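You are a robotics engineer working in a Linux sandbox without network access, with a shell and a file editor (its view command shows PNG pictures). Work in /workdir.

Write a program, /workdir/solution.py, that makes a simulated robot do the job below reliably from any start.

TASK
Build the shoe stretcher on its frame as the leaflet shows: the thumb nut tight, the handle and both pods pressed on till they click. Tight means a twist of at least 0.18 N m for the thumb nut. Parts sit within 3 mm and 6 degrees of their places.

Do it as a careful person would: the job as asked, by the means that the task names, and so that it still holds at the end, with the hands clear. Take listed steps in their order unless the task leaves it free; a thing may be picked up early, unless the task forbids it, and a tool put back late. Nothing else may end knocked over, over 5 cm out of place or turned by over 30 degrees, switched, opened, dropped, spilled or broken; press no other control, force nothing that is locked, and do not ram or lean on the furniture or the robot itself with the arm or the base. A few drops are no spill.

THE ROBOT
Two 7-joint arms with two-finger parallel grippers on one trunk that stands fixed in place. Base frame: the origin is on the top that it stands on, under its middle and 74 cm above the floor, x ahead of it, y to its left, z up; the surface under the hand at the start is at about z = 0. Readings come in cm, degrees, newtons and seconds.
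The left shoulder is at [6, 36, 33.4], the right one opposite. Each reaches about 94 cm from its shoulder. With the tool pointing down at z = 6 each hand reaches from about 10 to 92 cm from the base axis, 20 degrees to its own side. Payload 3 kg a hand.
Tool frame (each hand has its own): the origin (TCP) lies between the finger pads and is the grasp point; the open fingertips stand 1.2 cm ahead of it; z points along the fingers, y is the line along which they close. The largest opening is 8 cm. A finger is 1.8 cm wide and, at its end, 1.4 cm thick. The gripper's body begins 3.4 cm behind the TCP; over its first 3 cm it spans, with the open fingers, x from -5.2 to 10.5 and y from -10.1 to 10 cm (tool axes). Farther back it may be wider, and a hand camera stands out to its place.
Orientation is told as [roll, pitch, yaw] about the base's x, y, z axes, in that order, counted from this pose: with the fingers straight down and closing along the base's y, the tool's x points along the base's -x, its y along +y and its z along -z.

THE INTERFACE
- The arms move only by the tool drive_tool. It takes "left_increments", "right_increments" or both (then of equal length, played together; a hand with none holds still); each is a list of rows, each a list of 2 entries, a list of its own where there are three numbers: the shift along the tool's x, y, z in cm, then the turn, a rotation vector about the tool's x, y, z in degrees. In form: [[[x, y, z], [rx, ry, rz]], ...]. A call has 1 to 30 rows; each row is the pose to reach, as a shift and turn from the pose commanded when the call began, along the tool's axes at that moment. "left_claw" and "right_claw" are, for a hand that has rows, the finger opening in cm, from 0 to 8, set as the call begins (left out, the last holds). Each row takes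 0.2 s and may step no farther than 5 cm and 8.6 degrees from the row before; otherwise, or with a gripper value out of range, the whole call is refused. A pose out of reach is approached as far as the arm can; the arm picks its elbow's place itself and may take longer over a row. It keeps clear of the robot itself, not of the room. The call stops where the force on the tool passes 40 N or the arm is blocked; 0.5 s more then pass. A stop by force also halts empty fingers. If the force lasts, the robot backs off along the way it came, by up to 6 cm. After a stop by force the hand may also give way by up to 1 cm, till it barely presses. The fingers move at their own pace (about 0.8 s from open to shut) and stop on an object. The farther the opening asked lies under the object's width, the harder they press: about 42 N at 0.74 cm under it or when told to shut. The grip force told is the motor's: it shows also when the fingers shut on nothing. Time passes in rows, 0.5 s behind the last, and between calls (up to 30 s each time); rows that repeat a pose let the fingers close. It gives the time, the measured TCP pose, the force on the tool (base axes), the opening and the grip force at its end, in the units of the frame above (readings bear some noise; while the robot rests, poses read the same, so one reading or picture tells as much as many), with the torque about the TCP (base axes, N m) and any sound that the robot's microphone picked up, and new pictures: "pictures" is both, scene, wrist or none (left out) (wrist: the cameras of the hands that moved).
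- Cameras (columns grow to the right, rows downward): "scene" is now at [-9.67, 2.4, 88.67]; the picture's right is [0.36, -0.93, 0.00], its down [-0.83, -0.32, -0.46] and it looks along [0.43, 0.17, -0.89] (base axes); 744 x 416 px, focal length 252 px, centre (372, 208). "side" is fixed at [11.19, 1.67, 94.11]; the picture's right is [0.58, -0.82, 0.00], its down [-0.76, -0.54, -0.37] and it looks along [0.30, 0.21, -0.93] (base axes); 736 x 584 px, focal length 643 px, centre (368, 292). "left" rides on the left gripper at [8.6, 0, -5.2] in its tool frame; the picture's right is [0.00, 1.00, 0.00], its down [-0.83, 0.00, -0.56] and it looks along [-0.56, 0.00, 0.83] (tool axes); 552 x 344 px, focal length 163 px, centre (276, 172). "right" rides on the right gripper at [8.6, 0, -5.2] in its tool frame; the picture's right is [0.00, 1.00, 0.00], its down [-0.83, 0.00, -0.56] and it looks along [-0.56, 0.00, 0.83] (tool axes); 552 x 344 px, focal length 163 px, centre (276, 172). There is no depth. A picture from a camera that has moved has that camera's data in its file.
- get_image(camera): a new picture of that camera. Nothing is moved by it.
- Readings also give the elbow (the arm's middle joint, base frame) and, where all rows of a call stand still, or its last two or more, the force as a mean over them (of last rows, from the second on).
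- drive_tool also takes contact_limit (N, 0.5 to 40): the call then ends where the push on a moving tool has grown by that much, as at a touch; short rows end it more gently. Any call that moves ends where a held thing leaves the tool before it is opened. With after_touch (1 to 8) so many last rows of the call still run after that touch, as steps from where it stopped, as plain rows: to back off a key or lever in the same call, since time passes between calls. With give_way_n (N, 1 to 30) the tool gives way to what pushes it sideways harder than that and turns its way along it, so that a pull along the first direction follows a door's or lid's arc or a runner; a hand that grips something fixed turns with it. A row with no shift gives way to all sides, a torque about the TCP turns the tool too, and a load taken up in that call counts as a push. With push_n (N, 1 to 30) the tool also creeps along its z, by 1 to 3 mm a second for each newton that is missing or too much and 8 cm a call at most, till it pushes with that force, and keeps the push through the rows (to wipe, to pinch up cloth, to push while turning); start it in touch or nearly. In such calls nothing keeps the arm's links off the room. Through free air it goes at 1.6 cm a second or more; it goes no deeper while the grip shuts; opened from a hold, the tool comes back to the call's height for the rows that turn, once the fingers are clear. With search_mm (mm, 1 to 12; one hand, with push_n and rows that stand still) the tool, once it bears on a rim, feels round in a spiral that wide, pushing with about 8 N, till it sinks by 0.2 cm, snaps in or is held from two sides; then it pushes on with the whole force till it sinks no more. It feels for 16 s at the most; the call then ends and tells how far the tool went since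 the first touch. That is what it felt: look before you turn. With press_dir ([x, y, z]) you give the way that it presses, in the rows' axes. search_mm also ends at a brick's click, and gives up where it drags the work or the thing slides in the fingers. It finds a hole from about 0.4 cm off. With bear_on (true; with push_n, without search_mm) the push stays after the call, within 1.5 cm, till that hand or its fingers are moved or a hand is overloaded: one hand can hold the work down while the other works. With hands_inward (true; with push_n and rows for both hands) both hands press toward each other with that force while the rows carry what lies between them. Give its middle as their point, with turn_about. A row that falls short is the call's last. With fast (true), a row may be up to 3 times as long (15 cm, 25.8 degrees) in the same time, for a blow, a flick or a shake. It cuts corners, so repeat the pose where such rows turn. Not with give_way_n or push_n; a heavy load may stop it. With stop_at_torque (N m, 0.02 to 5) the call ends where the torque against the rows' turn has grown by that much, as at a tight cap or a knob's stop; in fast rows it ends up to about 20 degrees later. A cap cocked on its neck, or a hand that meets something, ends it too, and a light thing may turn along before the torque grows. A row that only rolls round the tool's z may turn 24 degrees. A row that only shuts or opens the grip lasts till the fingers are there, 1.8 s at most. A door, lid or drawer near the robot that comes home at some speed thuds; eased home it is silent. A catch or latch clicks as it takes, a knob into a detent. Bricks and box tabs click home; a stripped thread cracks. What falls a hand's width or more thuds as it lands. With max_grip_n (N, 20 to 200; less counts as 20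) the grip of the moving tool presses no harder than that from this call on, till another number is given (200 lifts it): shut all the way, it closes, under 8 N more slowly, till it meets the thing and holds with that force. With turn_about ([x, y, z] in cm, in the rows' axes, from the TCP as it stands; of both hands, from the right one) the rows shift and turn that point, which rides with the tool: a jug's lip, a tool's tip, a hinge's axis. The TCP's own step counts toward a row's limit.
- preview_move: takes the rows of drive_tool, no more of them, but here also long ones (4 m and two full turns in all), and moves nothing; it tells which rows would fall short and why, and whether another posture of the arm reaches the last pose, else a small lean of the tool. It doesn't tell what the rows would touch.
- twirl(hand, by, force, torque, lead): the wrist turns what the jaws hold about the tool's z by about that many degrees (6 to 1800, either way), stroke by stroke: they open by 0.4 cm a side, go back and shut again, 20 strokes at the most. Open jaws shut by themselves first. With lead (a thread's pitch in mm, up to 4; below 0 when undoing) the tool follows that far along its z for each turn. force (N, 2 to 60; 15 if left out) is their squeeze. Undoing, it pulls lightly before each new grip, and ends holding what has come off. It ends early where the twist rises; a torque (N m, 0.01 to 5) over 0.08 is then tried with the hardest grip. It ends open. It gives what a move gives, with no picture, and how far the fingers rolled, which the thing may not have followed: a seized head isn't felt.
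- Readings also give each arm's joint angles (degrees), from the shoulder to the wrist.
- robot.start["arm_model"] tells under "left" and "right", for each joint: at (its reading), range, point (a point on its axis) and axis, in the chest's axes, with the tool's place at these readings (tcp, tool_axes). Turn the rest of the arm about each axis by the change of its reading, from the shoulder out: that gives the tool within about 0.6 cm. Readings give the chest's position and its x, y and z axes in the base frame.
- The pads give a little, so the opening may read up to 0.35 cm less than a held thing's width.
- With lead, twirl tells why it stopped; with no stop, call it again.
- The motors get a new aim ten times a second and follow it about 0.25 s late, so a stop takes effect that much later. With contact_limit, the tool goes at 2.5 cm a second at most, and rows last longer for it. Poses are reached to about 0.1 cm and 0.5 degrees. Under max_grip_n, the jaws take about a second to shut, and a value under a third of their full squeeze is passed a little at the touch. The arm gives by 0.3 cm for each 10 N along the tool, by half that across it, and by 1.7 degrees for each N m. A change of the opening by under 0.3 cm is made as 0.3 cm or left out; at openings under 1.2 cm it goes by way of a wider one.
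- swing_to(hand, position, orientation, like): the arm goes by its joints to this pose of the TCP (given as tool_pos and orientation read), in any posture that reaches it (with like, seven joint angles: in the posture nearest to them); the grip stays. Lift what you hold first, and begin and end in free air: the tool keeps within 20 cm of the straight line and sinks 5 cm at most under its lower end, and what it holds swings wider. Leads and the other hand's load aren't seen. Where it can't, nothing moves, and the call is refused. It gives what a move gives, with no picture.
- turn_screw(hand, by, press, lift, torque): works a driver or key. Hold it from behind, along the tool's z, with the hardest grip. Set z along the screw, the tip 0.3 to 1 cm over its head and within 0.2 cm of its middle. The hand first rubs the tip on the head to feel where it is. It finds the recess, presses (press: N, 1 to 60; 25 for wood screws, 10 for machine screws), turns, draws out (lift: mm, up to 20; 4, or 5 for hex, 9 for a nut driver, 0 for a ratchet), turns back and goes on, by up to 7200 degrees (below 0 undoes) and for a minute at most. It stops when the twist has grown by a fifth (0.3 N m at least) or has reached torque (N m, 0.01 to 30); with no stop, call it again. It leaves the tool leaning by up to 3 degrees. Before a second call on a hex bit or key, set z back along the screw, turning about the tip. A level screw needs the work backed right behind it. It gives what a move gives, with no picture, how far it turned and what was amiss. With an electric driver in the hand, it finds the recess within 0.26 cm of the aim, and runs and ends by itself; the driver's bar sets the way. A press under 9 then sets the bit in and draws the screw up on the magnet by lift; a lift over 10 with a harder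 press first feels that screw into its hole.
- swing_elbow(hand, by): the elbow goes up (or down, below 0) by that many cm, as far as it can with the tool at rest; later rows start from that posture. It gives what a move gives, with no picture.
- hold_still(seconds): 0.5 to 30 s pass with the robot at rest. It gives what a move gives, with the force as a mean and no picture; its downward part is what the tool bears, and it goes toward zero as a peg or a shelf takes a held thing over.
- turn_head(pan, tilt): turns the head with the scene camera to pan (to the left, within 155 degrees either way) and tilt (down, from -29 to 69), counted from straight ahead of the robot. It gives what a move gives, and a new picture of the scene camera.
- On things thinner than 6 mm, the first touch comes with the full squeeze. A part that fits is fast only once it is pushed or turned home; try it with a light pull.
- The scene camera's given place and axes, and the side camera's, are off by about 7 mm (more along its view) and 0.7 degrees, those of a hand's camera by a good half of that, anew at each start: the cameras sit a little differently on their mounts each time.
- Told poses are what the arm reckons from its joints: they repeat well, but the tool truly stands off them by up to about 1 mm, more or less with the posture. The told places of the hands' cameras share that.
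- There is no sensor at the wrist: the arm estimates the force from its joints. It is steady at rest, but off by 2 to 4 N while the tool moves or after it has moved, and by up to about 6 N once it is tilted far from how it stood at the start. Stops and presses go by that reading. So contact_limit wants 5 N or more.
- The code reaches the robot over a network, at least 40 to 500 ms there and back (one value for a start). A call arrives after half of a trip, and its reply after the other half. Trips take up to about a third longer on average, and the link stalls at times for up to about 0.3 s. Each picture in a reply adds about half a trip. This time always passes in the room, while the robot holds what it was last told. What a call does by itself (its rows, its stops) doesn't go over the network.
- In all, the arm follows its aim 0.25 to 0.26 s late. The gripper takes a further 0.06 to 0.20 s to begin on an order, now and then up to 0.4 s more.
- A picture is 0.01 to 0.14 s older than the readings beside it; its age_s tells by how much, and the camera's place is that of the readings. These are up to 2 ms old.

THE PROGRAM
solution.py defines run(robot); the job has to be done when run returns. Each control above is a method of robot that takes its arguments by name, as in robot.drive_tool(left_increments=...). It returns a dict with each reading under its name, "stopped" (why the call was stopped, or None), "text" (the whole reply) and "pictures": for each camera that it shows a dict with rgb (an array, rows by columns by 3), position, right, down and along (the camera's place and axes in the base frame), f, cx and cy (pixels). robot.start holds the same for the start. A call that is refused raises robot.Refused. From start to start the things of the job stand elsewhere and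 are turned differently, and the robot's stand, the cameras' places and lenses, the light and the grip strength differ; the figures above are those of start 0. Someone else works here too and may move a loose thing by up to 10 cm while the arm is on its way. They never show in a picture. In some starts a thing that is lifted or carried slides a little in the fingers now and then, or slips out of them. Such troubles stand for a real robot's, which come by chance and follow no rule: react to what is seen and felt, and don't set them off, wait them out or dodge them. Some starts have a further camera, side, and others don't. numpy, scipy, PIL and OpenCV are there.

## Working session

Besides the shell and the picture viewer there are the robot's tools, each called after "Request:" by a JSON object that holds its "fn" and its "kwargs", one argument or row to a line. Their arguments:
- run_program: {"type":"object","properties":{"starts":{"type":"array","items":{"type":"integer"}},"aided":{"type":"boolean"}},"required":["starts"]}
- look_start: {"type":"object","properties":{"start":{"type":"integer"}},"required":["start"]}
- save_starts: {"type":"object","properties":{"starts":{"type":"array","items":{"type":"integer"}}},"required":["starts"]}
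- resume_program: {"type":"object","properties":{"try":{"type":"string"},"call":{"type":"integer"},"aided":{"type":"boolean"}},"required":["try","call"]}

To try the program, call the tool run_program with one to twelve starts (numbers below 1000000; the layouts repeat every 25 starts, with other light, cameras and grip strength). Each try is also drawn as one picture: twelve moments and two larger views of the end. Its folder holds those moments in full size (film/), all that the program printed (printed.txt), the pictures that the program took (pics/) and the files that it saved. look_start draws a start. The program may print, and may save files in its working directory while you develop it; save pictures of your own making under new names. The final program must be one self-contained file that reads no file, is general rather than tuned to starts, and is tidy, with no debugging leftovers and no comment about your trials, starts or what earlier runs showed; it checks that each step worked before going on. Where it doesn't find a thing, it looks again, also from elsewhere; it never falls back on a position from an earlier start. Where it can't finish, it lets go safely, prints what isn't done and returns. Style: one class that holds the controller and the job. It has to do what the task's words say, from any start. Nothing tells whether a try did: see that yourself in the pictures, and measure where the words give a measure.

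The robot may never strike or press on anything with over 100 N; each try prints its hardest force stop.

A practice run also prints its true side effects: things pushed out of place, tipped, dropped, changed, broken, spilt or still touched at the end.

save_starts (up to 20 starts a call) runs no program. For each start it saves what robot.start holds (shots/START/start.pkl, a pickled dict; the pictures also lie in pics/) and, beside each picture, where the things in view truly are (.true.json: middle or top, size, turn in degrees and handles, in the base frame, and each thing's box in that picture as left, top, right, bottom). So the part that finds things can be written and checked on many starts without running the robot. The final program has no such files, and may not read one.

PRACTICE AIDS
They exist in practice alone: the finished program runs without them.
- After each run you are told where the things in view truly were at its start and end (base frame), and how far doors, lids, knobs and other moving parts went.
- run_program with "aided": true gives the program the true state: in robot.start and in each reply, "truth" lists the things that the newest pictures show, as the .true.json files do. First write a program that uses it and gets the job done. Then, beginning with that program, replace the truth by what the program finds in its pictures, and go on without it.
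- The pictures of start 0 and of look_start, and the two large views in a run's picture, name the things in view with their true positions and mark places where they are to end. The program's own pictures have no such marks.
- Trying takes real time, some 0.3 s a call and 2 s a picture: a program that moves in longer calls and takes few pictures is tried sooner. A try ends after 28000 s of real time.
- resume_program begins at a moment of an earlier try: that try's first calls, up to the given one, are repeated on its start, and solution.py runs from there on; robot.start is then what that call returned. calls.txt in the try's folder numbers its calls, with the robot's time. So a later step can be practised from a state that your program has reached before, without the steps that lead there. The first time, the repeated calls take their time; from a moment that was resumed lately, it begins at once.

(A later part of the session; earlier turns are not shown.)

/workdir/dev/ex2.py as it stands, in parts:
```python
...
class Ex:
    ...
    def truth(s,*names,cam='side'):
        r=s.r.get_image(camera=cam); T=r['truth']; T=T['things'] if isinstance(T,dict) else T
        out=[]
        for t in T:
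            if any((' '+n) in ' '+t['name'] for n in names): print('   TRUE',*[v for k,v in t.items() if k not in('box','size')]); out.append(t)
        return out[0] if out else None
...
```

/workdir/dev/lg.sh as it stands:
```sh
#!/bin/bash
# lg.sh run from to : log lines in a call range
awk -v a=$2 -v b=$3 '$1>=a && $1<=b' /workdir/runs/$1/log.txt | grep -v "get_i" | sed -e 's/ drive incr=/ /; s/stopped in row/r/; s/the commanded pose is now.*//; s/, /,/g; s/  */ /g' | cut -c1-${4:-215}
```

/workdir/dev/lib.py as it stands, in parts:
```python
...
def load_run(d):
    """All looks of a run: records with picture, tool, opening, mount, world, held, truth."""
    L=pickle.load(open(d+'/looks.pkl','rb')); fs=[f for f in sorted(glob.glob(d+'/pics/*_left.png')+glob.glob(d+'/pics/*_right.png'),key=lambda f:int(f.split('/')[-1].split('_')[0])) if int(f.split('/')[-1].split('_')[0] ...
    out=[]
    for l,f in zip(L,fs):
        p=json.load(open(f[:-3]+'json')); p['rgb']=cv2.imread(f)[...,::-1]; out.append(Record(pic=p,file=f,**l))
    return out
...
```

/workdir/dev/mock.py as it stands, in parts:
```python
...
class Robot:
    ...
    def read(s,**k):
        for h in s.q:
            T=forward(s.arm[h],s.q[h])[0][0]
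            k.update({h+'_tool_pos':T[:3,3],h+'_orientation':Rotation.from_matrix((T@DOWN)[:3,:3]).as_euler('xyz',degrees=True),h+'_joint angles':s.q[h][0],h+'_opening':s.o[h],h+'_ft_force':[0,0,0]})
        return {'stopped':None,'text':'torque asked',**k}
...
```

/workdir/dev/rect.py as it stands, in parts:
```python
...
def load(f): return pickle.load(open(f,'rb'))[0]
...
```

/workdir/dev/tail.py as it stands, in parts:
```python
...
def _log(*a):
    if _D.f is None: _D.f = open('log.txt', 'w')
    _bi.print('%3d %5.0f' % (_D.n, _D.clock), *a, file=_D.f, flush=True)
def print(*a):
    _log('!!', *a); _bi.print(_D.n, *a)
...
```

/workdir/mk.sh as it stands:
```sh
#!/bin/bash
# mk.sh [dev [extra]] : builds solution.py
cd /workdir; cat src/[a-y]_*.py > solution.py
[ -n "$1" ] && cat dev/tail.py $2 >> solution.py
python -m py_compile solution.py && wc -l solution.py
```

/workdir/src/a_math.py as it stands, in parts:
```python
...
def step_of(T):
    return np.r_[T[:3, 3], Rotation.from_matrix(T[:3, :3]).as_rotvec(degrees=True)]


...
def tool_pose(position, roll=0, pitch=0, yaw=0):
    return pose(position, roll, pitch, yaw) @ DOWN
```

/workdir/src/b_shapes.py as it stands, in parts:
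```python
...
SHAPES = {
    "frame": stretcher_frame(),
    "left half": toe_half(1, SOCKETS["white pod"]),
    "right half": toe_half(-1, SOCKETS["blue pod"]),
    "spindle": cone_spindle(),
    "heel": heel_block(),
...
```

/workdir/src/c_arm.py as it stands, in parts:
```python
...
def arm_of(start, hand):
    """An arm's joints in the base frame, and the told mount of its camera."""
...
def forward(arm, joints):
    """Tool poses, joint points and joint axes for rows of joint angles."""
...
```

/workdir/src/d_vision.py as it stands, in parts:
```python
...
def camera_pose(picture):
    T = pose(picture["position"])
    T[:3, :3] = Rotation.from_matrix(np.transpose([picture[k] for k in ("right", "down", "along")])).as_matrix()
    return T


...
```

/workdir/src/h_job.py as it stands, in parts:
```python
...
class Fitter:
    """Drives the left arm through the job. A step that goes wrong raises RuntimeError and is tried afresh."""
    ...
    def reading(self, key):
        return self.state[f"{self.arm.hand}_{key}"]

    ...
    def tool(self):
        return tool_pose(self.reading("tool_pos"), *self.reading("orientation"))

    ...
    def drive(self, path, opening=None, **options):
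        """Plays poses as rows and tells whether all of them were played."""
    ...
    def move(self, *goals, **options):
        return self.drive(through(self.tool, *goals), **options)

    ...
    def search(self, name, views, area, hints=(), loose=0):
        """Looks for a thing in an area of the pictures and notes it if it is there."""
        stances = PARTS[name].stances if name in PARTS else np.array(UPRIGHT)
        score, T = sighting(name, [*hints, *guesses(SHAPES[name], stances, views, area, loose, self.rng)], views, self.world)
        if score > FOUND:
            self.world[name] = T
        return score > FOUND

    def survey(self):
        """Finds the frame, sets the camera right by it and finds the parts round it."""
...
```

```bash
cd /workdir && dev/lg.sh 024_start12 53 61 200; python - <<'E'
exec(open('/workdir/dev/lib.py').read())
T=dict(pickle.load(open('runs/024_start12/texts.pkl','rb')))
print(T[57])
L={l.n:l for l in load_run('runs/024_start12')}
for n in (54,56,60): print(n,L[n].tool[:3,3],L[n].truth.get('left half'))
print(SHAPES['left half'].centre)
E
```

```text
 53 131 . L 8 > [38.69,0.77,9.08] [-0.2,0.1,-90.4] F [2.5,0.6,1.5] o 3.28 q -3 23 46 138 -36 29 -17 
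 54 131 MEAS left half s0.67 slid [-0.02 0.12 0.05 1.17 1.95 -1.48] lag 5.67 togo [-0.12 -0.04 -5.28] [-1.38 -1.96 1.07] c [38.75 3.68 8.99] TRUE@54 [38.7,3.5,9.0] -89.0 2 0.2s
 55 132 . L 1 > [38.56,0.72,9.06] [1.4,-1.8,-91.0] F [1.3,-1.1,0.5] o 3.28 q -3 22 45 140 -38 25 -16 
 56 132 MEAS left half s0.68 slid [-0.07 0.12 0.08 0.86 1.96 -1.64] lag 5.24 togo [-0.01 0.07 -5.24] [ 0.54 -0.06 0.64] c [38.65 3.58 8.83] TRUE@56 [38.6,3.4,8.8] -89.0 1 0.2s
 57 133 . L 1 > [38.59,0.74,9.11] [0.9,-1.9,-91.5] F [0.4,-1.5,0.4] o 3.28 q -4 23 46 140 -37 26 -17 
 58 133 . L 1 > [38.57,0.8,9.12] [0.9,-1.9,-92.0] F [1.3,-1.0,-0.3] o 3.28 q -4 23 46 140 -37 26 -18 
 59 135 . L 3 cont=8 > [38.55,0.71,8.3] [1.0,-1.9,-91.7] F [1.9,-1.6,1.0] o 3.28 q -2 24 44 139 -39 25 -16 
 60 135 MEAS left half s0.56 slid [-0.01 0.11 0.06 1.13 4.22 -1.5 ] lag 4.92 togo [ 0. 0.05 -4.49] [-0.2 -2.19 -0.25] c [38.66 3.65 8.23] TRUE@60 [38.6,3.4,8.2] -90.0 3 0.3s
 61 136 . L 1 > [38.52,0.81,9.09] [0.9,-2.0,-91.5] F [2.0,-0.4,-1.1] o 3.28 q -4 23 45 140 -37 25 -18 
clock: 132.7
left_tool_pos: [38.59, 0.74, 9.11]
left_orientation: [0.9, -1.9, -91.5]
left_ft_force: [0.4, -1.5, 0.4]
left_moment: [0.11, 0.02, 0.01]
left_opening: 3.28
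left_grip_force: 25.9
left_joint angles: [-4.0, 23.1, 46.0, 140.3, -37.4, 26.1, -17.9]
left_elbow: [24.1, 31.3, 60.19]
right_tool_pos: [37.95, -51.97, 35.99]
right_orientation: [-0.1, -0.1, 0.0]
right_ft_force: [-0.1, -0.3, 1.2]
right_moment: [0.12, -0.06, -0.02]
right_opening: 8.0
right_grip_force: 0.0
right_joint angles: [-39.7, -36.5, 11.6, 148.3, 7.4, 67.6, -33.1]
right_elbow: [-2.4, -26.88, 63.59]
left joints allow a turn about the tool's z of: [210.0, -210.0]
chest position: [0.01, -0.01, 33.39]
chest axes: [[1.0, 0.0, 0.0], [0.0, 1.0, 0.0], [0.0, 0.0, 1.0]]
head pan, tilt: [2.1, 64.0]
54 [38.55  0.89  9.07] {'name': 'left toe half', 'centre': [38.7, 3.5, 9.0], 'size': [14.0, 3.8, 4.4], 'yaw': -89.0, 'tilt': 2, 'foot_top_z': [6.5, 11.4]}
56 [38.42  0.85  9.03] {'name': 'left toe half', 'centre': [38.6, 3.4, 8.8], 'size': [14.0, 3.8, 4.4], 'yaw': -89.0, 'tilt': 1, 'foot_top_z': [6.6, 11.1]}
60 [38.4   0.86  8.31] {'name': 'left toe half', 'centre': [38.6, 3.4, 8.2], 'size': [14.0, 3.8, 4.4], 'yaw': -90.0, 'tilt': 3, 'foot_top_z': [5.7, 10.7]}
[0.   1.89 2.21]
```

```bash
cd /workdir && grep -c get_i runs/024_start12/log.txt; python - <<'E'
exec(open('/workdir/dev/lib.py').read())
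import re
for d in ('024_start12','024_start10','024_start2'):
    T=dict(pickle.load(open('runs/%s/texts.pkl'%d,'rb')))
    E=[]
    for l in load_run('runs/'+d):
        if l.hand!='left' or l.n-1 not in T: continue
        g=lambda k: eval(re.search(k+r': (\[.*\])',T[l.n-1]).group(1))
        E.append(step_of(inv(tool_pose(g('left_tool_pos'),*g('left_orientation')))@l.tool))
    E=np.array(E); print(d,len(E),np.median(E,0),E.std(0),np.abs(E-np.median(E,0)).max(0))
import pickle
for s in (0,1,2):
    S=pickle.load(open('shots/%d/start.pkl'%s,'rb')); print(S['left_tool_pos'],S['left_orientation'],step_of(arm_of(S,'left').told_mount),S['pictures']['left'].keys())
E
```

```text
0
024_start12 70 [ 0.12 -0.14 -0.    0.18  0.14 -0.01] [0.04 0.04 0.02 0.06 0.05 0.03] [0.13 0.12 0.06 0.25 0.15 0.1 ]
024_start10 264 [-0.01 -0.11  0.04 -0.03  0.05 -0.03] [0.04 0.06 0.03 0.07 0.07 0.08] [0.13 0.15 0.12 0.34 0.23 0.23]
024_start2 22 [ 0.11 -0.01  0.03 -0.09  0.12 -0.04] [0.06 0.05 0.03 0.12 0.09 0.08] [0.16 0.14 0.09 0.32 0.24 0.24]
[44.42, 50.49, 32.28] [-0.1, -0.1, 0.2] [  8.53  -0.08  -5.22 -26.75 -26.68  87.08] dict_keys(['position', 'right', 'down', 'along', 'f', 'cx', 'cy', 'age_s', 'rgb'])
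[38.98, 53.03, 27.64] [0.0, 0.0, 0.0] [  8.58  -0.07  -5.22 -26.79 -26.74  87.01] dict_keys(['position', 'right', 'down', 'along', 'f', 'cx', 'cy', 'age_s', 'rgb'])
[36.67, 42.64, 31.08] [0.0, 0.0, 0.1] [  8.61   0.08  -5.24 -26.88 -26.92  87.1 ] dict_keys(['position', 'right', 'down', 'along', 'f', 'cx', 'cy', 'age_s', 'rgb'])
```

```bash
cd /workdir && python - <<'E'
exec(open('/workdir/dev/lib.py').read())
np.set_printoptions(precision=3)
for f in sorted(glob.glob('runs/019*/survey.pkl'))[:5]:
    V,start,scene=pickle.load(open(f,'rb'))
    M=np.array([step_of(inv(tool_pose(d['left_tool_pos'],*d['left_orientation']))@camera_pose(p)) for p,d,t in V])
    arm=arm_of(start,'left')
    E=np.array([forward(arm,np.array([d['left_joint angles']]))[0][0][:3,3]-d['left_tool_pos'] for p,d,t in V])
    print(M.mean(0),M.std(0),'start',step_of(arm.told_mount), 'fk',E.std(0))
print(V[0][0]['position'],V[0][0]['right'],V[0][1]['left_tool_pos'],start['arm_model']['left']['tcp'],start['left_tool_pos'],start['chest position'])
E
grep -n "get_image" -r dev/*.py | head -3; ls runs/024_start12/pics | sed -n '9,12p'; cat runs/024_start12/pics/$(ls runs/024_start12/pics | sed -n 9p); sed -n '54,58p' runs/024_start12/calls.txt | cut -c1-200
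```

```text
dev/base.py:27:        r=s.r.get_image(camera=cam)
dev/ex2.py:25:        r=s.r.get_image(camera=cam); T=r['truth']; T=T['things'] if isinstance(T,dict) else T
dev/ex2.py:31:        r=s.r.get_image(camera=h); pickle.dump((r['pictures'][h],{k:v for k,v in s.last.items() if k!='pictures'},r.get('truth')),open(name+'.pkl','wb'))
004_left.json
004_left.png
006_left.json
006_left.png
{"position": [27.33, 22.14, 37.19], "right": [0.0003, 1.0, 0.006], "down": [0.826, -0.0036, 0.5638], "along": [0.5638, 0.0048, -0.8259], "f": 162.9, "cx": 276.0, "cy": 172.0, "age_s": 0.029}54 130.7 s get_image
55 131.7 s drive_tool
56 131.7 s get_image
57 132.7 s drive_tool
58 133.4 s drive_toolTraceback (most recent call last):
  File "<stdin>", line 6, in <module>
  File "/workdir/src/c_arm.py", line 16, in arm_of
    mount = inv(tool_pose(start[f"{hand}_tool_pos"], *start[f"{hand}_orientation"])) @ camera_pose(start["pictures"][hand])
                                                                                                   ~~~~~^^^^^^^^^^^^
KeyError: 'pictures'
```

```bash
cd /workdir && python - <<'E'
exec(open('/workdir/dev/lib.py').read())
np.set_printoptions(precision=3)
S0=pickle.load(open('shots/0/start.pkl','rb'))
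for f in sorted(glob.glob('runs/019*/survey.pkl'))[:6]:
    V,start,scene=pickle.load(open(f,'rb'))
    M=np.array([step_of(inv(tool_pose(d['left_tool_pos'],*d['left_orientation']))@camera_pose(p)) for p,d,t in V])
    start['pictures']=S0['pictures']; arm=arm_of(start,'left')
    F=[forward(arm,np.array([d['left_joint angles']]))[0][0] for p,d,t in V]
    E=np.array([T[:3,3]-d['left_tool_pos'] for T,(p,d,t) in zip(F,V)])
    C=np.array([step_of(inv(T)@camera_pose(p)) for T,(p,d,t) in zip(F,V)])
    print(M.mean(0),M.std(0), 'fk-read',E.std(0),'fk-cam',C.std(0)[:3])
print(start['arm_model']['left']['tcp'],start['left_tool_pos'],start['chest position'])
E
cat dev/ba.py | head -5; grep -n "pictures" dev/ex*.py dev/base.py | head -12 | cut -c1-200
```

```text
[  8.646   0.033  -5.229 -26.84  -26.82   87.155] [0.096 0.056 0.012 0.06  0.095 0.05 ] fk-read [0.02  0.031 0.028] fk-cam [0.09  0.075 0.022]
[  8.613  -0.018  -5.218 -26.859 -26.763  87.046] [0.039 0.066 0.013 0.113 0.085 0.055] fk-read [0.024 0.027 0.028] fk-cam [0.043 0.072 0.025]
[  8.636  -0.023  -5.217 -26.786 -26.827  87.063] [0.058 0.049 0.014 0.044 0.049 0.021] fk-read [0.025 0.034 0.019] fk-cam [0.07  0.043 0.016]
[  8.611  -0.025  -5.234 -26.789 -26.791  87.138] [0.068 0.106 0.02  0.036 0.068 0.036] fk-read [0.03  0.029 0.02 ] fk-cam [0.071 0.094 0.021]
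[  8.582   0.009  -5.209 -26.797 -26.832  87.125] [0.077 0.103 0.016 0.047 0.044 0.03 ] fk-read [0.026 0.03  0.026] fk-cam [0.073 0.108 0.031]
[  8.656   0.036  -5.234 -26.791 -26.807  87.118] [0.088 0.076 0.012 0.027 0.039 0.032] fk-read [0.041 0.026 0.027] fk-cam [0.09  0.088 0.028]
[35.53, 47.67, -5.24] [35.52, 47.67, 28.16] [-0.0, -0.01, 33.42]
import numpy as np, cv2, pickle, glob, sys, time
from scipy.spatial.transform import Rotation as Rot
from scipy.optimize import least_squares
def camRT(c):
    R=np.stack([c['right'],c['down'],c['along']],1); u,s,vt=np.linalg.svd(R)
dev/ex2.py:7:        l=s.last; extra={k:v for k,v in l.items() if not(k.startswith(('left_','right_','chest','head')) or k in('text','pictures','truth','clock','stopped','stops so far') or 'joints all
dev/ex2.py:31:        r=s.r.get_image(camera=h); pickle.dump((r['pictures'][h],{k:v for k,v in s.last.items() if k!='pictures'},r.get('truth')),open(name+'.pkl','wb'))
dev/base.py:28:        pic=r['pictures'][cam]
dev/base.py:29:        pickle.dump((pic,{k:v for k,v in r.items() if k!='pictures'}),open(name+'.pkl','wb'))
```

```bash
cd /workdir && cat > dev/x_noise.py <<'E'

def _main(robot):
    me = Fitter(robot); np.set_printoptions(precision=3)
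    def show(tag, r):
        me.state = r if 'left_tool_pos' in r else me.state
        cam = r['pictures'].get('left') if r.get('pictures') else None
        _log('X', tag, me.tool[:3, 3], me.reading('orientation'), '' if cam is None else step_of(inv(me.tool) @ camera_pose(cam)), '' if cam is None else cam['position'])
    show('start', robot.start)
    r = robot.get_image(camera='left'); _log('X', sorted(r)); show('img', r)
    show('hold', robot.hold_still(seconds=1)); show('img', robot.get_image(camera='left'))
    for goal in ((38, 5, 15), (38.2, 5, 15), (38.2, 5.15, 15), (38.2, 5.15, 14), (38, 5.15, 14)):
        me.move(tool_pose(goal, yaw=-90), pictures='wrist'); _log('X goal', goal); show('move', me.state)
        show('img', robot.get_image(camera='left'))
        show('hold', robot.hold_still(seconds=0.5)); show('img', robot.get_image(camera='left'))
        me.drive([me.tool], pictures='wrist'); show('still', me.state)
E
./mk.sh dev dev/x_noise.py
```

```text
1504 solution.py
```

Request:
{"fn": "run_program", "kwargs": {
  "starts": [12]
}}

```text
start 12: the program ran to its end; ended at 19 s after 28 calls; force stops 0; side effects: none; picture: runs/025_start12/film.png
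truly, at the start (base frame, cm): left toe half middle [43.7, -5.9, 2.2], turned -88.0 degrees; right toe half middle [22.6, -1.4, 2.2], turned -117.0 degrees; heel block middle [35.2, 34.7, 2.2], turned -174.0 degrees; cone spindle middle [20.0, 17.1, 2.6], turned 76.0 degrees; knurled wheel middle [47.4, 28.6, 3.4], turned 95.0 degrees; yoke plate middle [48.0, 22.3, 1.8], turned -85.0 degrees; thumb nut middle [31.0, 27.3, 0.7], turned -150.0 degrees; stretcher handle middle [23.3, 30.4, 2.6], turned 76.0 degrees; white bunion pod middle [32.4, -7.5, 0.8], turned -106.0 degrees; blue bunion pod middle [38.0, 28.6, 0.8], turned 7.0 degrees; leaflet middle [64.6, 12.0, 13.3], turned -90.0 degrees; green strap middle [43.5, 56.5, 0.4]; green strap end middle [53.3, 56.6, 0.6], turned -90.0 degrees; green strap end middle [33.7, 56.6, 0.6], turned -90.0 degrees; red strap end middle [51.4, 62.6, 0.6], turned -90.0 degrees; red strap middle [43.5, 62.6, 0.4]
truly, at the end (base frame, cm): left toe half middle [43.7, -5.9, 2.2], turned -88.0 degrees; right toe half middle [22.6, -1.4, 2.2], turned -117.0 degrees; heel block middle [35.2, 34.7, 2.2], turned -174.0 degrees; cone spindle middle [20.0, 17.1, 2.6], turned 76.0 degrees; knurled wheel middle [47.4, 28.6, 3.4], turned 95.0 degrees; yoke plate middle [48.0, 22.3, 1.8], turned -85.0 degrees; thumb nut middle [31.0, 27.3, 0.7], turned -150.0 degrees; stretcher handle middle [23.3, 30.4, 2.6], turned 76.0 degrees; white bunion pod middle [32.4, -7.5, 0.8], turned -106.0 degrees; blue bunion pod middle [38.0, 28.6, 0.8], turned 7.0 degrees; stretcher frame middle [36.5, 9.8, 4.0], turned -90.0 degrees; fittings board middle [48.4, 18.7, 1.0], turned -85.0 degrees; spindle rest middle [20.9, 20.6, 1.2], turned -104.0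 degrees; leaflet middle [64.6, 12.0, 13.3], turned -90.0 degrees; pale lift middle [36.3, -23.0, 0.4], turned -95.0 degrees; rubber top piece middle [45.0, -23.0, 0.4], turned -80.0 degrees
```

```bash
cd /workdir && grep " X" runs/025_start12/log.txt | cut -c1-190
```

```text
  0     0 X start [46.5  41.41 31.44] [0.0, 0.0, 0.0] [  8.62    0.12   -5.21  -26.93  -26.72   87.142] [37.88 41.53 36.65]
  1     0 X ['pictures', 'stopped', 'taken', 'text']
  1     0 X img [46.5  41.41 31.44] [0.0, 0.0, 0.0] [  8.62    0.13   -5.2   -26.944 -26.721  87.158] [37.88 41.54 36.64]
  2     2 X hold [46.5  41.41 31.43] [0.0, 0.0, 0.0]  
  3     2 X img [46.5  41.41 31.43] [0.0, 0.0, 0.0] [  8.62    0.12   -5.22  -26.93  -26.721  87.144] [37.88 41.53 36.65]
  4     5 X goal (38, 5, 15)
  4     5 X move [38.05  5.15 14.99] [0.2, -0.1, -90.0] [  8.721   0.018  -5.225 -26.719 -26.719  87.169] [38.05 13.88 20.2 ]
  5     5 X img [38.05  5.15 14.99] [0.2, -0.1, -90.0] [  8.721   0.018  -5.225 -26.715 -26.715  87.164] [38.05 13.88 20.2 ]
  6     6 X hold [38.05  5.15 14.99] [0.2, -0.1, -90.0]  
  7     6 X img [38.05  5.15 14.99] [0.2, -0.1, -90.0] [  8.721   0.018  -5.225 -26.711 -26.706  87.162] [38.05 13.88 20.2 ]
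  8     8 X still [38.08  5.04 14.99] [0.2, -0.1, -90.0] [  8.721  -0.022  -5.235 -26.731 -26.678  87.16 ] [38.04 13.77 20.21]
  9     9 X goal (38.2, 5, 15)
  9     9 X move [38.19  5.05 14.98] [-0.3, -0.2, -90.0] [  8.702   0.003  -5.23  -26.648 -26.669  87.135] [38.22 13.77 20.18]
 10     9 X img [38.19  5.05 14.98] [-0.3, -0.2, -90.0] [  8.692   0.003  -5.23  -26.649 -26.665  87.142] [38.22 13.76 20.18]
 11    10 X hold [38.19  5.05 14.98] [-0.3, -0.1, -90.0]  
 12    10 X img [38.19  5.05 14.98] [-0.3, -0.1, -90.0] [  8.701   0.003  -5.225 -26.731 -26.724  87.142] [38.22 13.76 20.19]
 13    11 X still [38.19  5.05 14.98] [-0.3, -0.1, -90.0] [  8.701   0.003  -5.225 -26.729 -26.723  87.142] [38.22 13.76 20.19]
 14    12 X goal (38.2, 5.15, 15)
 14    12 X move [38.18  5.04 14.98] [0.2, 0.4, -90.0] [  8.737  -0.022  -5.239 -26.722 -26.71   87.126] [38.14 13.74 20.28]
 15    12 X img [38.18  5.04 14.98] [0.2, 0.4, -90.0] [  8.737  -0.022  -5.239 -26.721 -26.718  87.131] [38.14 13.74 20.28]
 16    13 X hold [38.18  5.04 14.98] [0.2, 0.4, -90.0]  
 17    13 X img [38.18  5.04 14.98] [0.2, 0.4, -90.0] [  8.737  -0.022  -5.239 -26.72  -26.733  87.136] [38.14 13.74 20.28]
 18    14 X still [38.18  5.04 14.98] [0.2, 0.4, -90.0] [  8.737  -0.022  -5.239 -26.721 -26.732  87.139] [38.14 13.74 20.28]
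 19    14 X goal (38.2, 5.15, 14)
 19    14 X move [38.17  5.23 14.02] [-0.3, -0.1, -90.0] [  8.731   0.003  -5.195 -26.733 -26.743  87.176] [38.2  13.97 19.2 ]
 20    14 X img [38.17  5.23 14.02] [-0.3, -0.1, -90.0] [  8.731   0.003  -5.205 -26.743 -26.74   87.148] [38.2  13.97 19.21]
 21    16 X hold [38.18  5.19 14.06] [-0.3, -0.2, -90.0]  
 22    16 X img [38.18  5.19 14.06] [-0.3, -0.2, -90.0] [  8.722  -0.007  -5.221 -26.679 -26.651  87.165] [38.2  13.93 19.25]
 23    16 X still [38.18  5.19 14.06] [-0.3, -0.1, -90.0] [  8.731  -0.007  -5.195 -26.751 -26.729  87.146] [38.2  13.93 19.24]
 24    17 X goal (38, 5.15, 14)
 24    17 X move [38.02  5.2  14.04] [0.2, -0.1, -90.0] [  8.731  -0.022  -5.215 -26.749 -26.71   87.138] [37.98 13.94 19.24]
 25    17 X img [38.02  5.2  14.04] [0.2, -0.1, -90.0] [  8.721  -0.022  -5.215 -26.751 -26.715  87.147] [37.98 13.93 19.24]
 26    18 X hold [38.02  5.19 14.04] [0.2, -0.1, -90.0]  
 27    18 X img [38.02  5.19 14.04] [0.2, -0.1, -90.0] [  8.731  -0.022  -5.205 -26.741 -26.726  87.159] [37.98 13.93 19.23]
 28    19 X still [38.03  5.19 14.04] [0.2, -0.1, -90.0] [  8.731  -0.022  -5.215 -26.741 -26.726  87.159] [37.99 13.93 19.24]
```

```bash
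cd /workdir && dev/lg.sh 024_start10 141 176 190 | grep -v "^ *[0-9]* [0-9]* \. L 1 >"; dev/lg.sh 024_start10 486 566 190 | grep -v "^ *[0-9]* [0-9]* \. L 1 >"
```

```text
141 255 . L 8 cont=10 > [19.86,-4.71,1.38] [0.0,-2.2,-79.6] F [-1.1,-0.1,0.9] o 2.67 q 33 29 27 143 -58 14 34 
142 256 . L 1 claw=0.0 > [19.86,-4.7,1.38] [-0.1,-2.2,-79.6] F [-1.3,0.0,1.2] o 0.73 q 33 29 27 143 -58 14 34 
144 260 . L 10 > [36.42,15.7,6.48] [0.1,-0.1,-89.9] F [-1.5,-0.1,0.6] o 0.73 q -18 13 42 159 -38 14 -28 
145 260 MEAS spindle s0.69 slid [ 0.01 0.03 -0.09 -0.1 -0.02 0.03] lag 2.11 togo [-0.11 -0.13 -2.11] [-0.09 0.16 0.11] c [36.3 16.2 5.93] TRUE@145 [36.5,16.2,5.9] 4.0 91 0.2s
147 261 MEAS spindle s0.69 slid [ 0.01 0.03 -0.1 -0.13 0.1 -0.03] lag 2.21 togo [ 0.03 0.05 -2.22] [-0.11 -0.06 -0.04] c [36.25 16.13 6.08] TRUE@147 [36.4,16.2,6.0] 3.0 90 0.3s
150 264 . L 4 cont=8 > [36.38,15.61,5.08] [0.0,0.0,-90.3] F [-1.2,0.1,0.6] o 0.73 q -12 16 35 157 -46 13 -22 
151 264 MEAS spindle s0.70 slid [ 0.01 0.03 -0.09 -0.15 -0.01 -0.09] lag 0.68 togo [-0.13 -0.01 -0.69] [-0.16 0.03 -0.28] c [36.29 16.18 4.53] TRUE@151 [36.4,16.2,4.5] 3.0 91 0.2s
152 266 . L 2 cont=8 > [36.4,15.62,4.43] [0.5,0.2,-90.3] F [-1.0,-0.9,0.6] o 0.73 q -11 18 34 156 -52 13 -18 
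153 266 MEAS spindle s0.70 slid [ 0.01 0.03 -0.09 -0.17 0.18 -0.12] lag 0.10 togo [-0.15 -0.03 -0.09] [-0.13 -0.3 -0.27] c [36.3 16.15 3.86] TRUE@153 [36.4,16.2,3.8] 2.0 90 0.2s
154 267 . L 1 claw=1.4 > [36.4,15.63,4.43] [0.5,0.1,-90.3] F [-0.7,-0.7,1.4] o 1.43 q -11 18 33 156 -52 13 -18 
155 268 . L 4 > [36.42,15.64,8.92] [0.5,0.1,-90.3] F [-1.3,0.3,0.9] o 1.43 q -31 6 59 161 -22 16 -40 
156 268 CHECK spindle [0.68 0.55 0.55 0.48 0.48] [-0.01 0. -0.06 0.01 0.07 -0.22] TRUE@156 [36.4,16.2,3.8] 0.0 90
156 268 PLAN heel left mount c0.8 take [48.47 37.12 3.19] 0,0,-164 put [36.4 15.87 4.6 ] 0,0,-90 w5.3 n23 0.3s
157 272 . L 11 claw=7.5 > [48.35,37.16,7.65] [0.0,0.0,-163.8] F [0.0,-2.4,1.2] o 7.48 q -63 23 54 148 -47 25 -131 
158 272 SEE heel 2.10 [49.56 37.42 2.2 ] hd -164 up [-0.01 0. 1. ] 1 TRUE@158 [49.7,37.4,2.2] -163.0 0
160 275 . L 8 cont=10 > [48.53,37.14,3.2] [0.0,0.5,-163.7] F [0.3,0.5,1.5] o 7.48 q -53 30 41 144 -59 22 -122 
161 276 . L 1 claw=0.0 > [48.53,37.14,3.21] [0.0,0.5,-163.7] F [0.2,0.1,0.7] o 5.38 q -53 29 41 144 -59 22 -122 
163 280 . L 11 > [36.42,15.88,9.2] [-0.4,0.2,-90.3] F [-0.4,-0.4,1.1] o 5.38 q -35 5 64 161 -18 17 -43 
164 280 MEAS heel s0.66 slid [ 0.11 0.03 -0.09 -0.05 -0.01 -0.29] lag 4.63 togo [-0.14 -0.16 -4.65] [-0.32 -0.19 0.13] c [36.32 17.09 8.25] TRUE@164 [36.5,17.0,8.2] -90.0 0 0.3s
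166 281 MEAS heel s0.67 slid [ 0.1 0.04 -0.09 -0.03 0.01 -0.5 ] lag 4.59 togo [-0.01 0.01 -4.6 ] [0.47 0.11 0.33] c [36.17 16.91 8.22] TRUE@166 [36.3,16.9,8.2] -90.0 1 0.3s
169 284 . L 3 cont=8 > [36.31,15.79,8.3] [0.1,0.4,-90.7] F [1.3,0.7,0.8] o 5.38 q -28 8 55 160 -28 16 -36 
170 284 MEAS heel s0.67 slid [ 0.11 0.05 -0.09 -0.08 0.04 -0.95] lag 3.71 togo [-0.06 -0.06 -3.71] [ 0.22 -0.43 0.35] c [36.23 17.02 7.36] TRUE@170 [36.4,16.9,7.3] -90.0 0 0.3s
171 288 . L 10 cont=8 > [36.33,15.78,4.58] [-0.1,-0.2,-90.8] F [2.4,-0.4,0.3] o 5.38 q -13 17 35 157 -49 12 -21 STOP r 10 (left hand): the force on the tool changed by as much as was asked; 
172 288 MEAS heel s0.63 slid [ 0.07 0.06 -0.07 -0.37 0.5 -1.27] lag 0.01 togo [-0.11 -0.03 0. ] [ 0.31 -0.24 0.61] c [36.24 16.95 3.64] TRUE@172 [36.4,16.9,3.6] -90.0 0 0.2s
173 290 . L 1 claw=6.1 > [36.23,15.77,4.57] [-0.1,-0.2,-90.7] F [0.2,0.9,1.4] o 6.09 q -13 17 35 157 -49 12 -20 
174 291 . L 4 > [36.19,15.78,9.06] [-0.1,-0.3,-90.7] F [-0.9,-1.8,0.4] o 6.09 q -35 6 63 162 -18 16 -43 
175 291 CHECK heel [0.78 0.38 0.37 0.27 0.31 0.3 0.27 0.23 0.27 0.27] [-0.03 -0.06 0. 0.31 0.88 -0.44] TRUE@175 [36.4,16.9,3.6] -90.0 0
175 291 PLAN yoke left mount c2.1 take [49.07 20.82 2.63] 0,0,-3 put [36.39 6.68 6.8 ] 0,0,0 w3.8 n18 0.3s
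176 295 . L 13 claw=4.7 > [49.12,20.76,7.21] [0.3,0.2,-2.5] F [-0.8,-0.2,2.3] o 4.69 q -10 18 26 144 -23 21 34 
486 556 SEE nut 2.47 [38.42 29.59 0.7 ] hd -66 up [-1. 0. -0.] 1 TRUE@486 [38.5,29.6,0.7] -173.0 0
488 559 . L 8 cont=10 > [38.42,29.58,1.49] [-0.1,-0.1,-138.4] F [0.9,1.0,2.1] o 3.58 q -9 19 7 158 -59 3 -82 
489 561 . L 1 claw=0.0 > [38.42,29.59,1.49] [-0.1,-0.1,-138.4] F [0.9,1.3,2.0] o 2.46 q -10 19 7 158 -59 3 -82 
491 564 . L 10 > [36.32,5.5,8.7] [0.3,0.5,-135.2] F [-0.6,0.5,1.3] o 2.46 q -3 15 43 149 -30 21 -68 
492 564 MEAS nut s0.84 slid [-0.06 0.05 0. -0.19 -0.67 -0.04] lag 1.10 togo [ 0.04 0.15 -1.11] [0.39 0.22 0.04] c [36.16 5.48 7.87] TRUE@492 [36.4,5.5,8.0] -170.0 1 0.2s
494 565 MEAS nut s0.82 slid [-0.1 0.05 0.03 -0.05 -0.93 0. ] lag 1.15 togo [-0.02 -0.03 -1.22] [-0.23 0.31 0. ] c [36.23 5.6 7.94] TRUE@494 [36.5,5.7,8.1] -170.0 1 0.3s
497 568 . L 2 cont=8 > [36.43,5.64,8.44] [0.1,1.1,-135.2] F [-0.9,-0.9,1.3] o 2.46 q -2 15 41 148 -31 22 -66 STOP r 2 (left hand): the force on the tool changed by as much as was asked; the 
498 568 MEAS nut s0.82 slid [-0.12 0.05 0.04 -0.16 -1.15 -0.04] lag 0.76 togo [-0.02 0.03 -0.79] [0.17 0.12 0.03] c [36.23 5.57 7.56] TRUE@498 [36.5,5.7,7.7] -170.0 1 0.3s
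499 642 . L twirl by=720 forc=20 torq=0.3 lead=1.0 > [36.41,5.63,8.43] [0.4,0.8,-140.4] F [-1.0,0.2,0.7] o 3.94 q 0 15 40 149 -30 21 -73 STOP the twist at the wrist rose to the torque asked 
500 644 . L 4 > [36.41,5.68,12.9] [0.4,0.8,-140.4] F [0.1,0.1,-0.1] o 3.94 q -8 5 52 151 -10 25 -87 
501 644 CHECK nut [0.87 0.88 0.84] [-0.48 0.03 -0.01 -0.03 -0.09 0.01] TRUE@501 [36.5,5.7,7.3] -73.0 0
501 644 PLAN wheel left mount c2.2 take [49.17 27.23 3.89] 15,0,-93 put [36.42 22.12 4.3 ] 0,0,-90 w3.7 n18 0.4s
502 647 . L 10 claw=5.2 > [47.9,27.34,8.27] [15.1,0.0,-93.1] F [0.3,-2.1,1.6] o 5.24 q 2 13 -2 152 -63 -1 -28 
503 647 SEE wheel 2.38 [49.44 27.08 3.4 ] hd -92 up [ 0. -0. 1.] 1 TRUE@503 [49.6,27.1,3.4] 106.0 90
505 650 . L 8 cont=10 > [49.35,27.11,3.84] [14.9,0.0,-92.1] F [0.0,-2.2,1.8] o 5.24 q 20 25 -20 141 -86 -8 0 
506 652 . L 1 claw=0.0 > [49.31,27.1,3.84] [14.9,0.0,-92.2] F [-1.5,-0.1,0.7] o 3.46 q 21 25 -20 141 -87 -8 0 
508 654 . L 6 > [36.33,25.65,4.33] [-0.1,0.0,-90.3] F [0.7,-0.7,0.7] o 3.46 q -8 11 16 165 -41 5 -41 
509 654 MEAS wheel s0.89 slid [ 0.04 0.04 -0.12 0.17 -0.86 0.04] lag 3.54 togo [-0.03 -3.54 -0.16] [-0.13 0.85 -0.2 ] c [36.24 25.66 3.92] TRUE@509 [36.4,25.7,3.9] 0.0 90 0.3s
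511 656 MEAS wheel s0.86 slid [ 0.03 0.04 -0.11 0.22 -0.84 -0.09] lag 3.71 togo [-0.02 -3.72 0.02] [-0.09 0.12 0.02] c [36.24 25.84 3.74] TRUE@511 [36.4,25.8,3.7] -2.0 89 0.3s
513 657 MEAS wheel s0.88 slid [ 0.05 0.04 -0.13 0.27 -1. -0.04] lag 3.55 togo [-0.1 -3.59 -0. ] [-0.17 0.28 -0.04] c [36.31 25.68 3.77] TRUE@513 [36.4,25.7,3.7] -2.0 89 0.2s
516 660 . L 3 cont=8 > [36.33,24.53,4.19] [0.1,1.2,-90.1] F [-0.4,0.3,-0.7] o 3.46 q -4 11 14 164 -43 6 -36 
517 660 MEAS wheel s0.86 slid [ 0.06 0.04 -0.13 0.32 -1.02 0.04] lag 2.50 togo [ 0. -2.46 -0.02] [-0.18 -0.2 -0.03] c [36.27 24.61 3.77] TRUE@517 [36.4,24.6,3.7] -3.0 89 0.2s
518 662 . L 7 cont=8 > [36.37,22.08,4.17] [0.5,1.0,-90.1] F [0.2,0.3,0.8] o 3.46 q 0 12 14 162 -43 6 -32 
519 662 MEAS wheel s0.77 slid [ 0.04 0.04 -0.11 0.5 -0.72 -0.08] lag -0.03 togo [ 0.04 0.03 -0.03] [-0.17 -0.3 0.1 ] c [36.27 22.1 3.74] TRUE@519 [36.4,22.1,3.7] -3.0 89 0.2s
520 663 . L 1 claw=4.2 > [36.36,22.08,4.17] [0.5,1.0,-90.1] F [0.5,0.3,0.6] o 4.17 q 0 12 14 162 -43 6 -32 
521 665 . L 4 > [36.36,22.07,8.6] [0.5,0.9,-90.1] F [-0.7,-1.0,-0.2] o 4.17 q -14 0 38 167 -4 12 -61 
522 665 CHECK wheel [0.9 0.37 0.41 0.36 0.19 0.19 0.21 0.14] [ 0.05 -0.01 -0.02 -0.11 -0.24 0.06] TRUE@522 [36.4,22.1,3.7] 0.0 90
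522 665 PLAN handle left mount c5.3 take [24.94 34.05 3.67] 0,45,72 put [36.42 26.14 4.9 ] 0,45,90 w2.3 n18 1.0s
523 671 . L 20 claw=3.7 > [28.28,33.53,7.33] [-0.2,34.7,34.4] F [1.4,-0.4,0.1] o 3.67 q -27 0 24 166 24 46 9 
524 673 . L 7 claw=3.7 > [26.02,37.1,6.94] [0.1,45.0,71.6] F [1.4,-0.6,-0.6] o 3.67 q -37 3 13 168 41 50 8 
525 673 SEE handle 2.52 [24.68 33.44 2.58] hd -108 up [-0. -0. 1.] 1 TRUE@525 [24.8,33.4,2.6] 72.0 92
527 676 . L 8 cont=10 > [24.88,34.02,3.73] [0.1,45.1,72.4] F [0.4,-1.0,0.9] o 3.67 q -40 11 22 169 51 41 3 
528 677 . L 1 claw=0.0 > [24.88,34.03,3.73] [0.1,45.1,72.4] F [0.4,-0.8,0.9] o 2.31 q -40 11 22 169 51 41 3 
530 680 . L 6 > [36.42,28.11,4.93] [0.2,44.9,90.0] F [-1.5,-0.7,-0.7] o 2.31 q -32 14 29 159 75 39 13 
531 680 MEAS handle s0.92 slid [ 0.07 0.04 -0.1 -0.8 2.39 0.25] lag 2.01 togo [-0.03 -1.96 -0.19] [ 0.59 -2.36 -0.53] c [36.33 27.51 3.87] TRUE@531 [36.4,27.5,3.8] 83.0 92 0.3s
533 681 MEAS handle s0.92 slid [ 0.09 0.04 -0.12 -0.85 3.29 0.14] lag 1.98 togo [ 0.04 -1.93 -0.03] [-0.04 -1.05 0.22] c [36.31 27.5 3.73] TRUE@533 [36.4,27.5,3.6] -80.0 90 0.3s
535 682 MEAS handle s0.94 slid [ 0.09 0.03 -0.13 -1.03 3.51 0.3 ] lag 1.89 togo [-0.05 -1.84 0.01] [ 0.07 -0.15 0.05] c [36.35 27.42 3.68] TRUE@535 [36.5,27.5,3.5] -94.0 88 0.2s
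538 685 . L 3 cont=8 > [36.42,27.33,4.69] [-0.2,41.6,90.6] F [-0.6,0.5,0.6] o 2.31 q -29 13 31 160 80 35 13 STOP r 3 (left hand): the force on the tool changed by as much as was asked; the c
539 685 MEAS handle s0.89 slid [ 0.14 0.03 -0.13 -1.15 2.57 0.37] lag 1.20 togo [-0.04 -1.15 0.08] [ 0.22 0.85 -0.14] c [36.36 26.74 3.72] TRUE@539 [36.5,26.8,3.5] -94.0 88 0.3s
540 687 . L 3 cont=8 > [36.43,27.32,4.7] [-0.3,41.2,90.7] F [0.4,-0.1,-1.8] o 2.31 q -29 13 31 160 80 34 13 STOP r 3 (left hand): the force on the tool changed by as much as was asked; the c
541 690 . L 15 push=30 pres=[0.8,0.0,0.7] > [36.5,26.17,4.76] [-0.4,40.3,90.5] F [-0.7,28.9,-1.0] o 2.29 q -28 13 32 159 83 33 14 
542 690 MEAS handle s0.48 slid [ 0.35 -0.01 0.12 -0.71 12.42 0.45] lag -0.19 togo [-0.09 0.27 0.05] [ 0.18 -7.71 0.16] c [36.5 25.1 3.83] TRUE@542 [36.5,25.8,3.4] 94.0 131 0.3s
543 693 . L 1 claw=3.0 > [36.47,26.41,4.75] [-0.4,40.3,90.5] F [-0.5,0.6,-0.6] o 3.0 q -28 13 32 160 82 33 14 
544 694 . L 4 > [36.3,28.04,8.11] [-0.7,41.0,89.9] F [0.3,-0.8,0.4] o 3.0 q -30 3 31 163 75 40 20 
545 694 CHECK handle [0.29 0.17 0.17 0.13] [ 0.03 -0. 0.09 0.01 0.12 0.09] TRUE@545 [35.4,26.2,1.2] -175.0 91
545 694 PLAN white pod left mount c2.4 take [37.95 38.39 1.55] 0,-16,-100 put [39.25 1.76 5.54] 0,74,-60 w1.5 n30 0.5s
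546 700 . L 20 claw=2.8 > [37.47,35.49,6.72] [-0.4,4.1,-32.4] F [-0.4,-1.0,0.4] o 2.7 q -25 3 23 167 -14 13 -20 
547 703 . L 12 claw=2.8 > [38.16,39.62,5.9] [-0.3,-16.0,-99.9] F [0.3,-1.9,0.6] o 2.7 q -85 19 64 164 -13 16 -108 
548 703 SEE white pod 2.31 [37.65 37.09 0.8 ] hd -100 up [-0. 0. 1.] 1 TRUE@548 [37.7,37.2,0.8] 169.0 90
550 706 . L 8 cont=10 > [37.86,38.29,1.6] [-0.3,-16.1,-100.3] F [-0.5,0.6,1.7] o 2.7 q -61 25 39 162 -20 7 -103 
551 707 . L 1 claw=0.0 > [37.86,38.28,1.6] [-0.3,-16.1,-100.3] F [-0.6,0.6,1.3] o 1.45 q -61 25 39 162 -20 7 -102 
553 712 . L 18 > [39.2,1.71,6.89] [1.8,74.0,-58.4] F [-1.0,-0.3,2.7] o 1.45 q 30 65 29 73 -26 124 7 
554 712 MEAS white pod s0.87 slid [ 0.11 0.02 -0.06 -0.18 -1.09 -0.2 ] lag 1.44 togo [-0.04 0.02 -1.52] [0.09 1.02 0.81] c [38.73 2.41 5.75] TRUE@554 [38.9,2.4,5.7] -67.0 1 0.2s
556 714 MEAS white pod s0.87 slid [ 0.16 0.02 -0.08 -0.19 -1.64 -0.15] lag 1.33 togo [-0.04 -0. -1.35] [-0.14 0.84 -0.49] c [38.75 2.41 5.65] TRUE@556 [38.9,2.4,5.6] -67.0 1 0.3s
559 717 . L 3 cont=8 > [39.19,1.71,6.33] [-2.1,75.6,-62.2] F [-1.0,0.2,4.2] o 1.45 q 31 67 28 70 -26 125 6 STOP r 3 (left hand): the force on the tool changed by as much as was asked; the c 
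560 717 MEAS white pod s0.85 slid [ 0.23 0.02 -0.26 -0.17 3.45 -0.06] lag 1.19 togo [-0.1 0.16 -1.13] [-0.18 -5.1 -0.36] c [38.73 2.36 5.47] TRUE@560 [38.8,2.4,5.2] -67.0 2 0.2s
562 718 MEAS white pod s0.81 slid [ 0.25 0.03 -0.27 -0.18 3.31 0.03] lag 2.14 togo [-0.1 0.12 -2.07] [-0.18 -4.99 -0.45] c [38.72 2.38 6.42] TRUE@562 [38.8,2.4,6.1] -67.0 2 0.3s
564 719 MEAS white pod s0.84 slid [ 0.29 0.03 -0.29 -0.12 3.08 0.16] lag 1.31 togo [-0.05 -0. -1.36] [ 0.02 -0.07 0.03] c [38.7 2.41 5.64] TRUE@564 [38.8,2.5,5.3] -67.0 3 0.2s
```

```bash
cd /workdir && dev/lg.sh 024_start10 608 660 230 | grep -v "^ *[0-9]* [0-9]* \. L 1 >"; grep -h -o "{.*}" runs/024_start*/log.txt | sed 's/[0-9.]\+/N/g' | sort | uniq -c | sort -rn | head | cut -c1-250
```

```text
609 762 . L 3 cont=8 > [39.4,1.6,5.87] [-0.8,80.8,-61.2] F [-0.8,0.9,4.1] o 1.47 q 34 72 25 62 -26 132 4 
610 762 MEAS white pod s0.85 slid [ 0.14 0.03 0.04 -0.16 -7.52 0.06] lag 0.45 togo [-0.16 0.09 -0.5 ] [-0.09 0.65 -0.12] c [38.89 2.38 4.79] TRUE@610 [39.0,2.4,4.9] -69.0 6 0.3s
611 764 . L 1 claw=2.2 > [39.38,1.53,5.87] [-0.8,80.8,-61.2] F [-2.6,-0.5,2.5] o 2.17 q 34 72 25 62 -26 132 4 
612 766 . L 4 > [41.37,-1.96,6.51] [-0.9,80.8,-61.3] F [-1.0,-1.3,3.7] o 2.17 q 45 88 23 26 -32 147 -6 {'left hand out of reach,approached as far as the arm can': 'row 4 (row 4: the arm is stretched; short by 0.4 cm and 0.0 degree
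613 766 CHECK white pod [0.89 0.9 0.31] [-0.28 0.01 0.1 0. 0.05 -0.07] TRUE@613 [38.9,2.4,4.5] -69.0 0
614 770 . L 15 claw=0.0 > [38.82,2.4,9.29] [0.1,0.0,-90.2] F [0.2,-0.8,1.3] o 0.0 q -22 33 62 139 -54 37 -7 
616 772 . L 7 cont=8 > [38.95,2.42,6.81] [0.0,0.1,-89.6] F [-0.3,-0.3,2.7] o 0.0 q -18 36 56 137 -58 35 -4 STOP r 7 (left hand): the force on the tool changed by as much as was asked; the c 
617 776 . L 15 push=30 pres=[-0.0,0.0,1.0] > [39.03,2.35,6.68] [0.2,0.0,-89.7] F [-2.3,5.9,29.8] o 0.0 q -17 36 56 137 -58 35 -3 {'heard': 'snap'}
618 777 . L 2 > [38.77,2.52,10.18] [-0.3,-0.1,-90.2] F [-1.3,0.0,0.6] o 0.0 q -24 31 64 139 -51 37 -9 
619 777 CHECK white pod [0.82 0.41 0.42] [ 0.06 -0. -0.02 -0. 0. 0.02] TRUE@619 [38.9,2.4,4.3] -69.0 0
619 777 PLAN blue pod left stage c12.4 take [42.75 22.49 1.58] 0,15,2 put [45.92 37.14 1.57] 0,15,0 w2.0 n20 22.7s
620 803 . L 15 claw=3.1 > [43.87,22.53,5.99] [0.5,15.0,2.8] F [0.0,0.0,0.9] o 3.1 q -36 25 49 144 -26 36 38 
621 803 SEE blue pod 2.26 [42.82 22.32 0.8 ] hd -57 up [ 0. -0. 1.] 1 TRUE@621 [42.9,22.4,0.8] 123.0 90
623 807 . L 8 cont=10 > [42.81,22.43,1.63] [0.1,15.2,2.5] F [-0.1,-0.4,1.8] o 3.1 q -29 31 40 143 -33 31 43 
624 808 . L 1 claw=0.0 > [42.8,22.45,1.61] [0.1,15.2,2.5] F [0.2,-0.9,1.3] o 2.04 q -29 31 40 143 -33 31 43 
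626 810 . L 7 > [45.89,37.11,3.71] [0.4,15.1,0.0] F [0.4,-1.9,1.3] o 2.04 q -47 26 40 143 -33 36 22 
627 810 MEAS blue pod s0.92 slid [ 0.01 0.1 0.02 -0.02 -1.45 -0.5 ] lag -0.16 togo [-11.66 -36.37 0.42] [-75.14 45.74 -19.97] c [45.91 37.08 2.87] TRUE@627 [46.0,37.1,2.9] -132.0 90 0.2s
629 813 . L 3 cont=8 > [45.95,37.04,1.59] [-0.4,16.3,-0.2] F [-1.1,-0.6,3.6] o 2.04 q -44 30 37 140 -35 36 23 
630 814 . L 1 claw=3.2 > [45.89,37.02,1.53] [-0.4,16.3,-0.2] F [0.1,1.2,2.7] o 3.24 q -44 30 36 141 -35 36 23 
631 815 . L 4 > [47.13,37.0,5.8] [-0.4,16.2,-0.2] F [-0.5,0.1,0.1] o 3.24 q -48 24 43 140 -27 41 18 
631 815 PLAN blue pod left mount c4.1 take [45.42 38. 1.51] 0,-12,-60 put [33.63 0.76 5.24] 0,78,-110 w1.5 n32 1.1s
632 820 . L 13 claw=2.8 > [45.05,38.87,5.99] [-0.3,-11.8,-60.2] F [0.9,-1.3,-0.8] o 2.83 q -74 26 51 154 -51 11 -34 
633 820 SEE blue pod 2.45 [45.86 36.85 0.8 ] hd -59 up [-0. 0. 1.] 1 TRUE@633 [45.9,37.0,0.8] -147.0 90
635 823 . L 8 cont=10 > [45.24,37.79,1.54] [0.2,-11.9,-59.3] F [0.1,0.0,2.2] o 2.83 q -52 31 29 149 -65 3 -20 
636 824 . L 1 claw=0.0 > [45.24,37.79,1.54] [0.2,-11.9,-59.3] F [-0.2,0.3,1.9] o 1.48 q -52 31 29 149 -65 3 -20 
638 829 . L 19 > [33.44,0.81,7.04] [3.0,78.0,-107.3] F [-4.2,2.0,17.7] o 1.48 q 36 57 39 100 -59 119 -4 
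639 829 MEAS blue pod s0.84 slid [ 0.18 0.03 -0.12 -0.21 -1.45 -0.4 ] lag 1.98 togo [ 0.16 0.04 -2.01] [0.15 1.34 1.02] c [33.62 1.46 6.02] TRUE@639 [33.7,1.4,6.0] -117.0 1 0.4s
641 831 MEAS blue pod s0.84 slid [ 0.26 0.02 -0.17 -0.22 -1.71 -0.53] lag 2.06 togo [ 0.18 0.15 -2.06] [ 0.02 -0.78 0.66] c [33.6 1.34 6.12] TRUE@641 [33.7,1.4,6.0] -117.0 2 0.3s
643 832 MEAS blue pod s0.86 slid [ 0.28 0.03 -0.19 -0.24 -1.33 -0.59] lag 2.05 togo [ 0.17 0.16 -2.09] [ 0.12 -0.68 0.89] c [33.59 1.36 6.09] TRUE@643 [33.7,1.4,5.9] -117.0 2 0.4s
645 834 MEAS blue pod s0.88 slid [ 0.29 0.03 -0.2 -0.23 -1.12 -0.54] lag 2.12 togo [ 0.19 0.17 -2.12] [ 0.04 -0.89 0.48] c [33.62 1.36 6.18] TRUE@645 [33.8,1.4,6.0] -117.0 2 0.4s
648 836 . L 5 cont=8 > [33.46,0.73,7.01] [2.2,80.0,-107.8] F [-5.7,0.1,7.6] o 1.47 q 38 58 37 99 -59 121 -4 STOP r 2 (left hand): the force on the tool changed by as much as was asked; the c 
649 836 MEAS blue pod s0.87 slid [ 0.28 0.03 -0.2 -0.26 -0.95 -0.58] lag 2.09 togo [ 0.19 0.17 -2.09] [ 0.14 -1.19 0.93] c [33.61 1.36 6.14] TRUE@649 [33.8,1.4,6.0] -116.0 2 0.3s
651 838 MEAS blue pod s0.90 slid [ 0.28 0.03 -0.21 -0.24 -0.21 -0.61] lag 2.99 togo [ 0.18 0.1 -2.98] [ 0.03 -1.57 0.54] c [33.62 1.39 7.06] TRUE@651 [33.8,1.4,6.8] -116.0 1 0.4s
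653 839 MEAS blue pod s0.87 slid [ 0.29 0.02 -0.22 -0.21 -0.32 -0.57] lag 2.08 togo [ 0.11 0.14 -2.12] [ 0.06 -0.69 0.65] c [33.64 1.39 6.14] TRUE@653 [33.8,1.4,6.0] -116.0 1 0.3s
655 840 MEAS blue pod s0.87 slid [ 0.26 0.02 -0.06 -0.19 -6.03 -0.59] lag 2.06 togo [ 0.12 0.04 -2.09] [0.12 5.03 0.86] c [33.65 1.41 6.06] TRUE@655 [33.8,1.4,6.0] -116.0 2 0.3s
657 842 MEAS blue pod s0.89 slid [ 0.22 0.02 -0.06 -0.14 -5.58 -0.47] lag 1.90 togo [ 0.15 0.12 -1.95] [ 0.02 -0.73 0.46] c [33.67 1.41 5.96] TRUE@657 [33.8,1.4,5.9] -116.0 5 0.2s
660 844 . L 4 cont=8 > [33.44,0.64,6.92] [4.1,84.4,-105.3] F [-4.9,0.8,10.1] o 1.47 q 41 59 34 95 -58 124 -5 STOP r 2 (left hand): the force on the tool passed its limit at 46 N (the readings 
      1 {'left hand out of reach, approached as far as the arm can': 'row N (row N: the arm is stretched; short by N cm and N degrees)'}
      1 {'heard': 'snap'}
      1 {'fingers rolled': 'N', 'strokes': 'N'}
```

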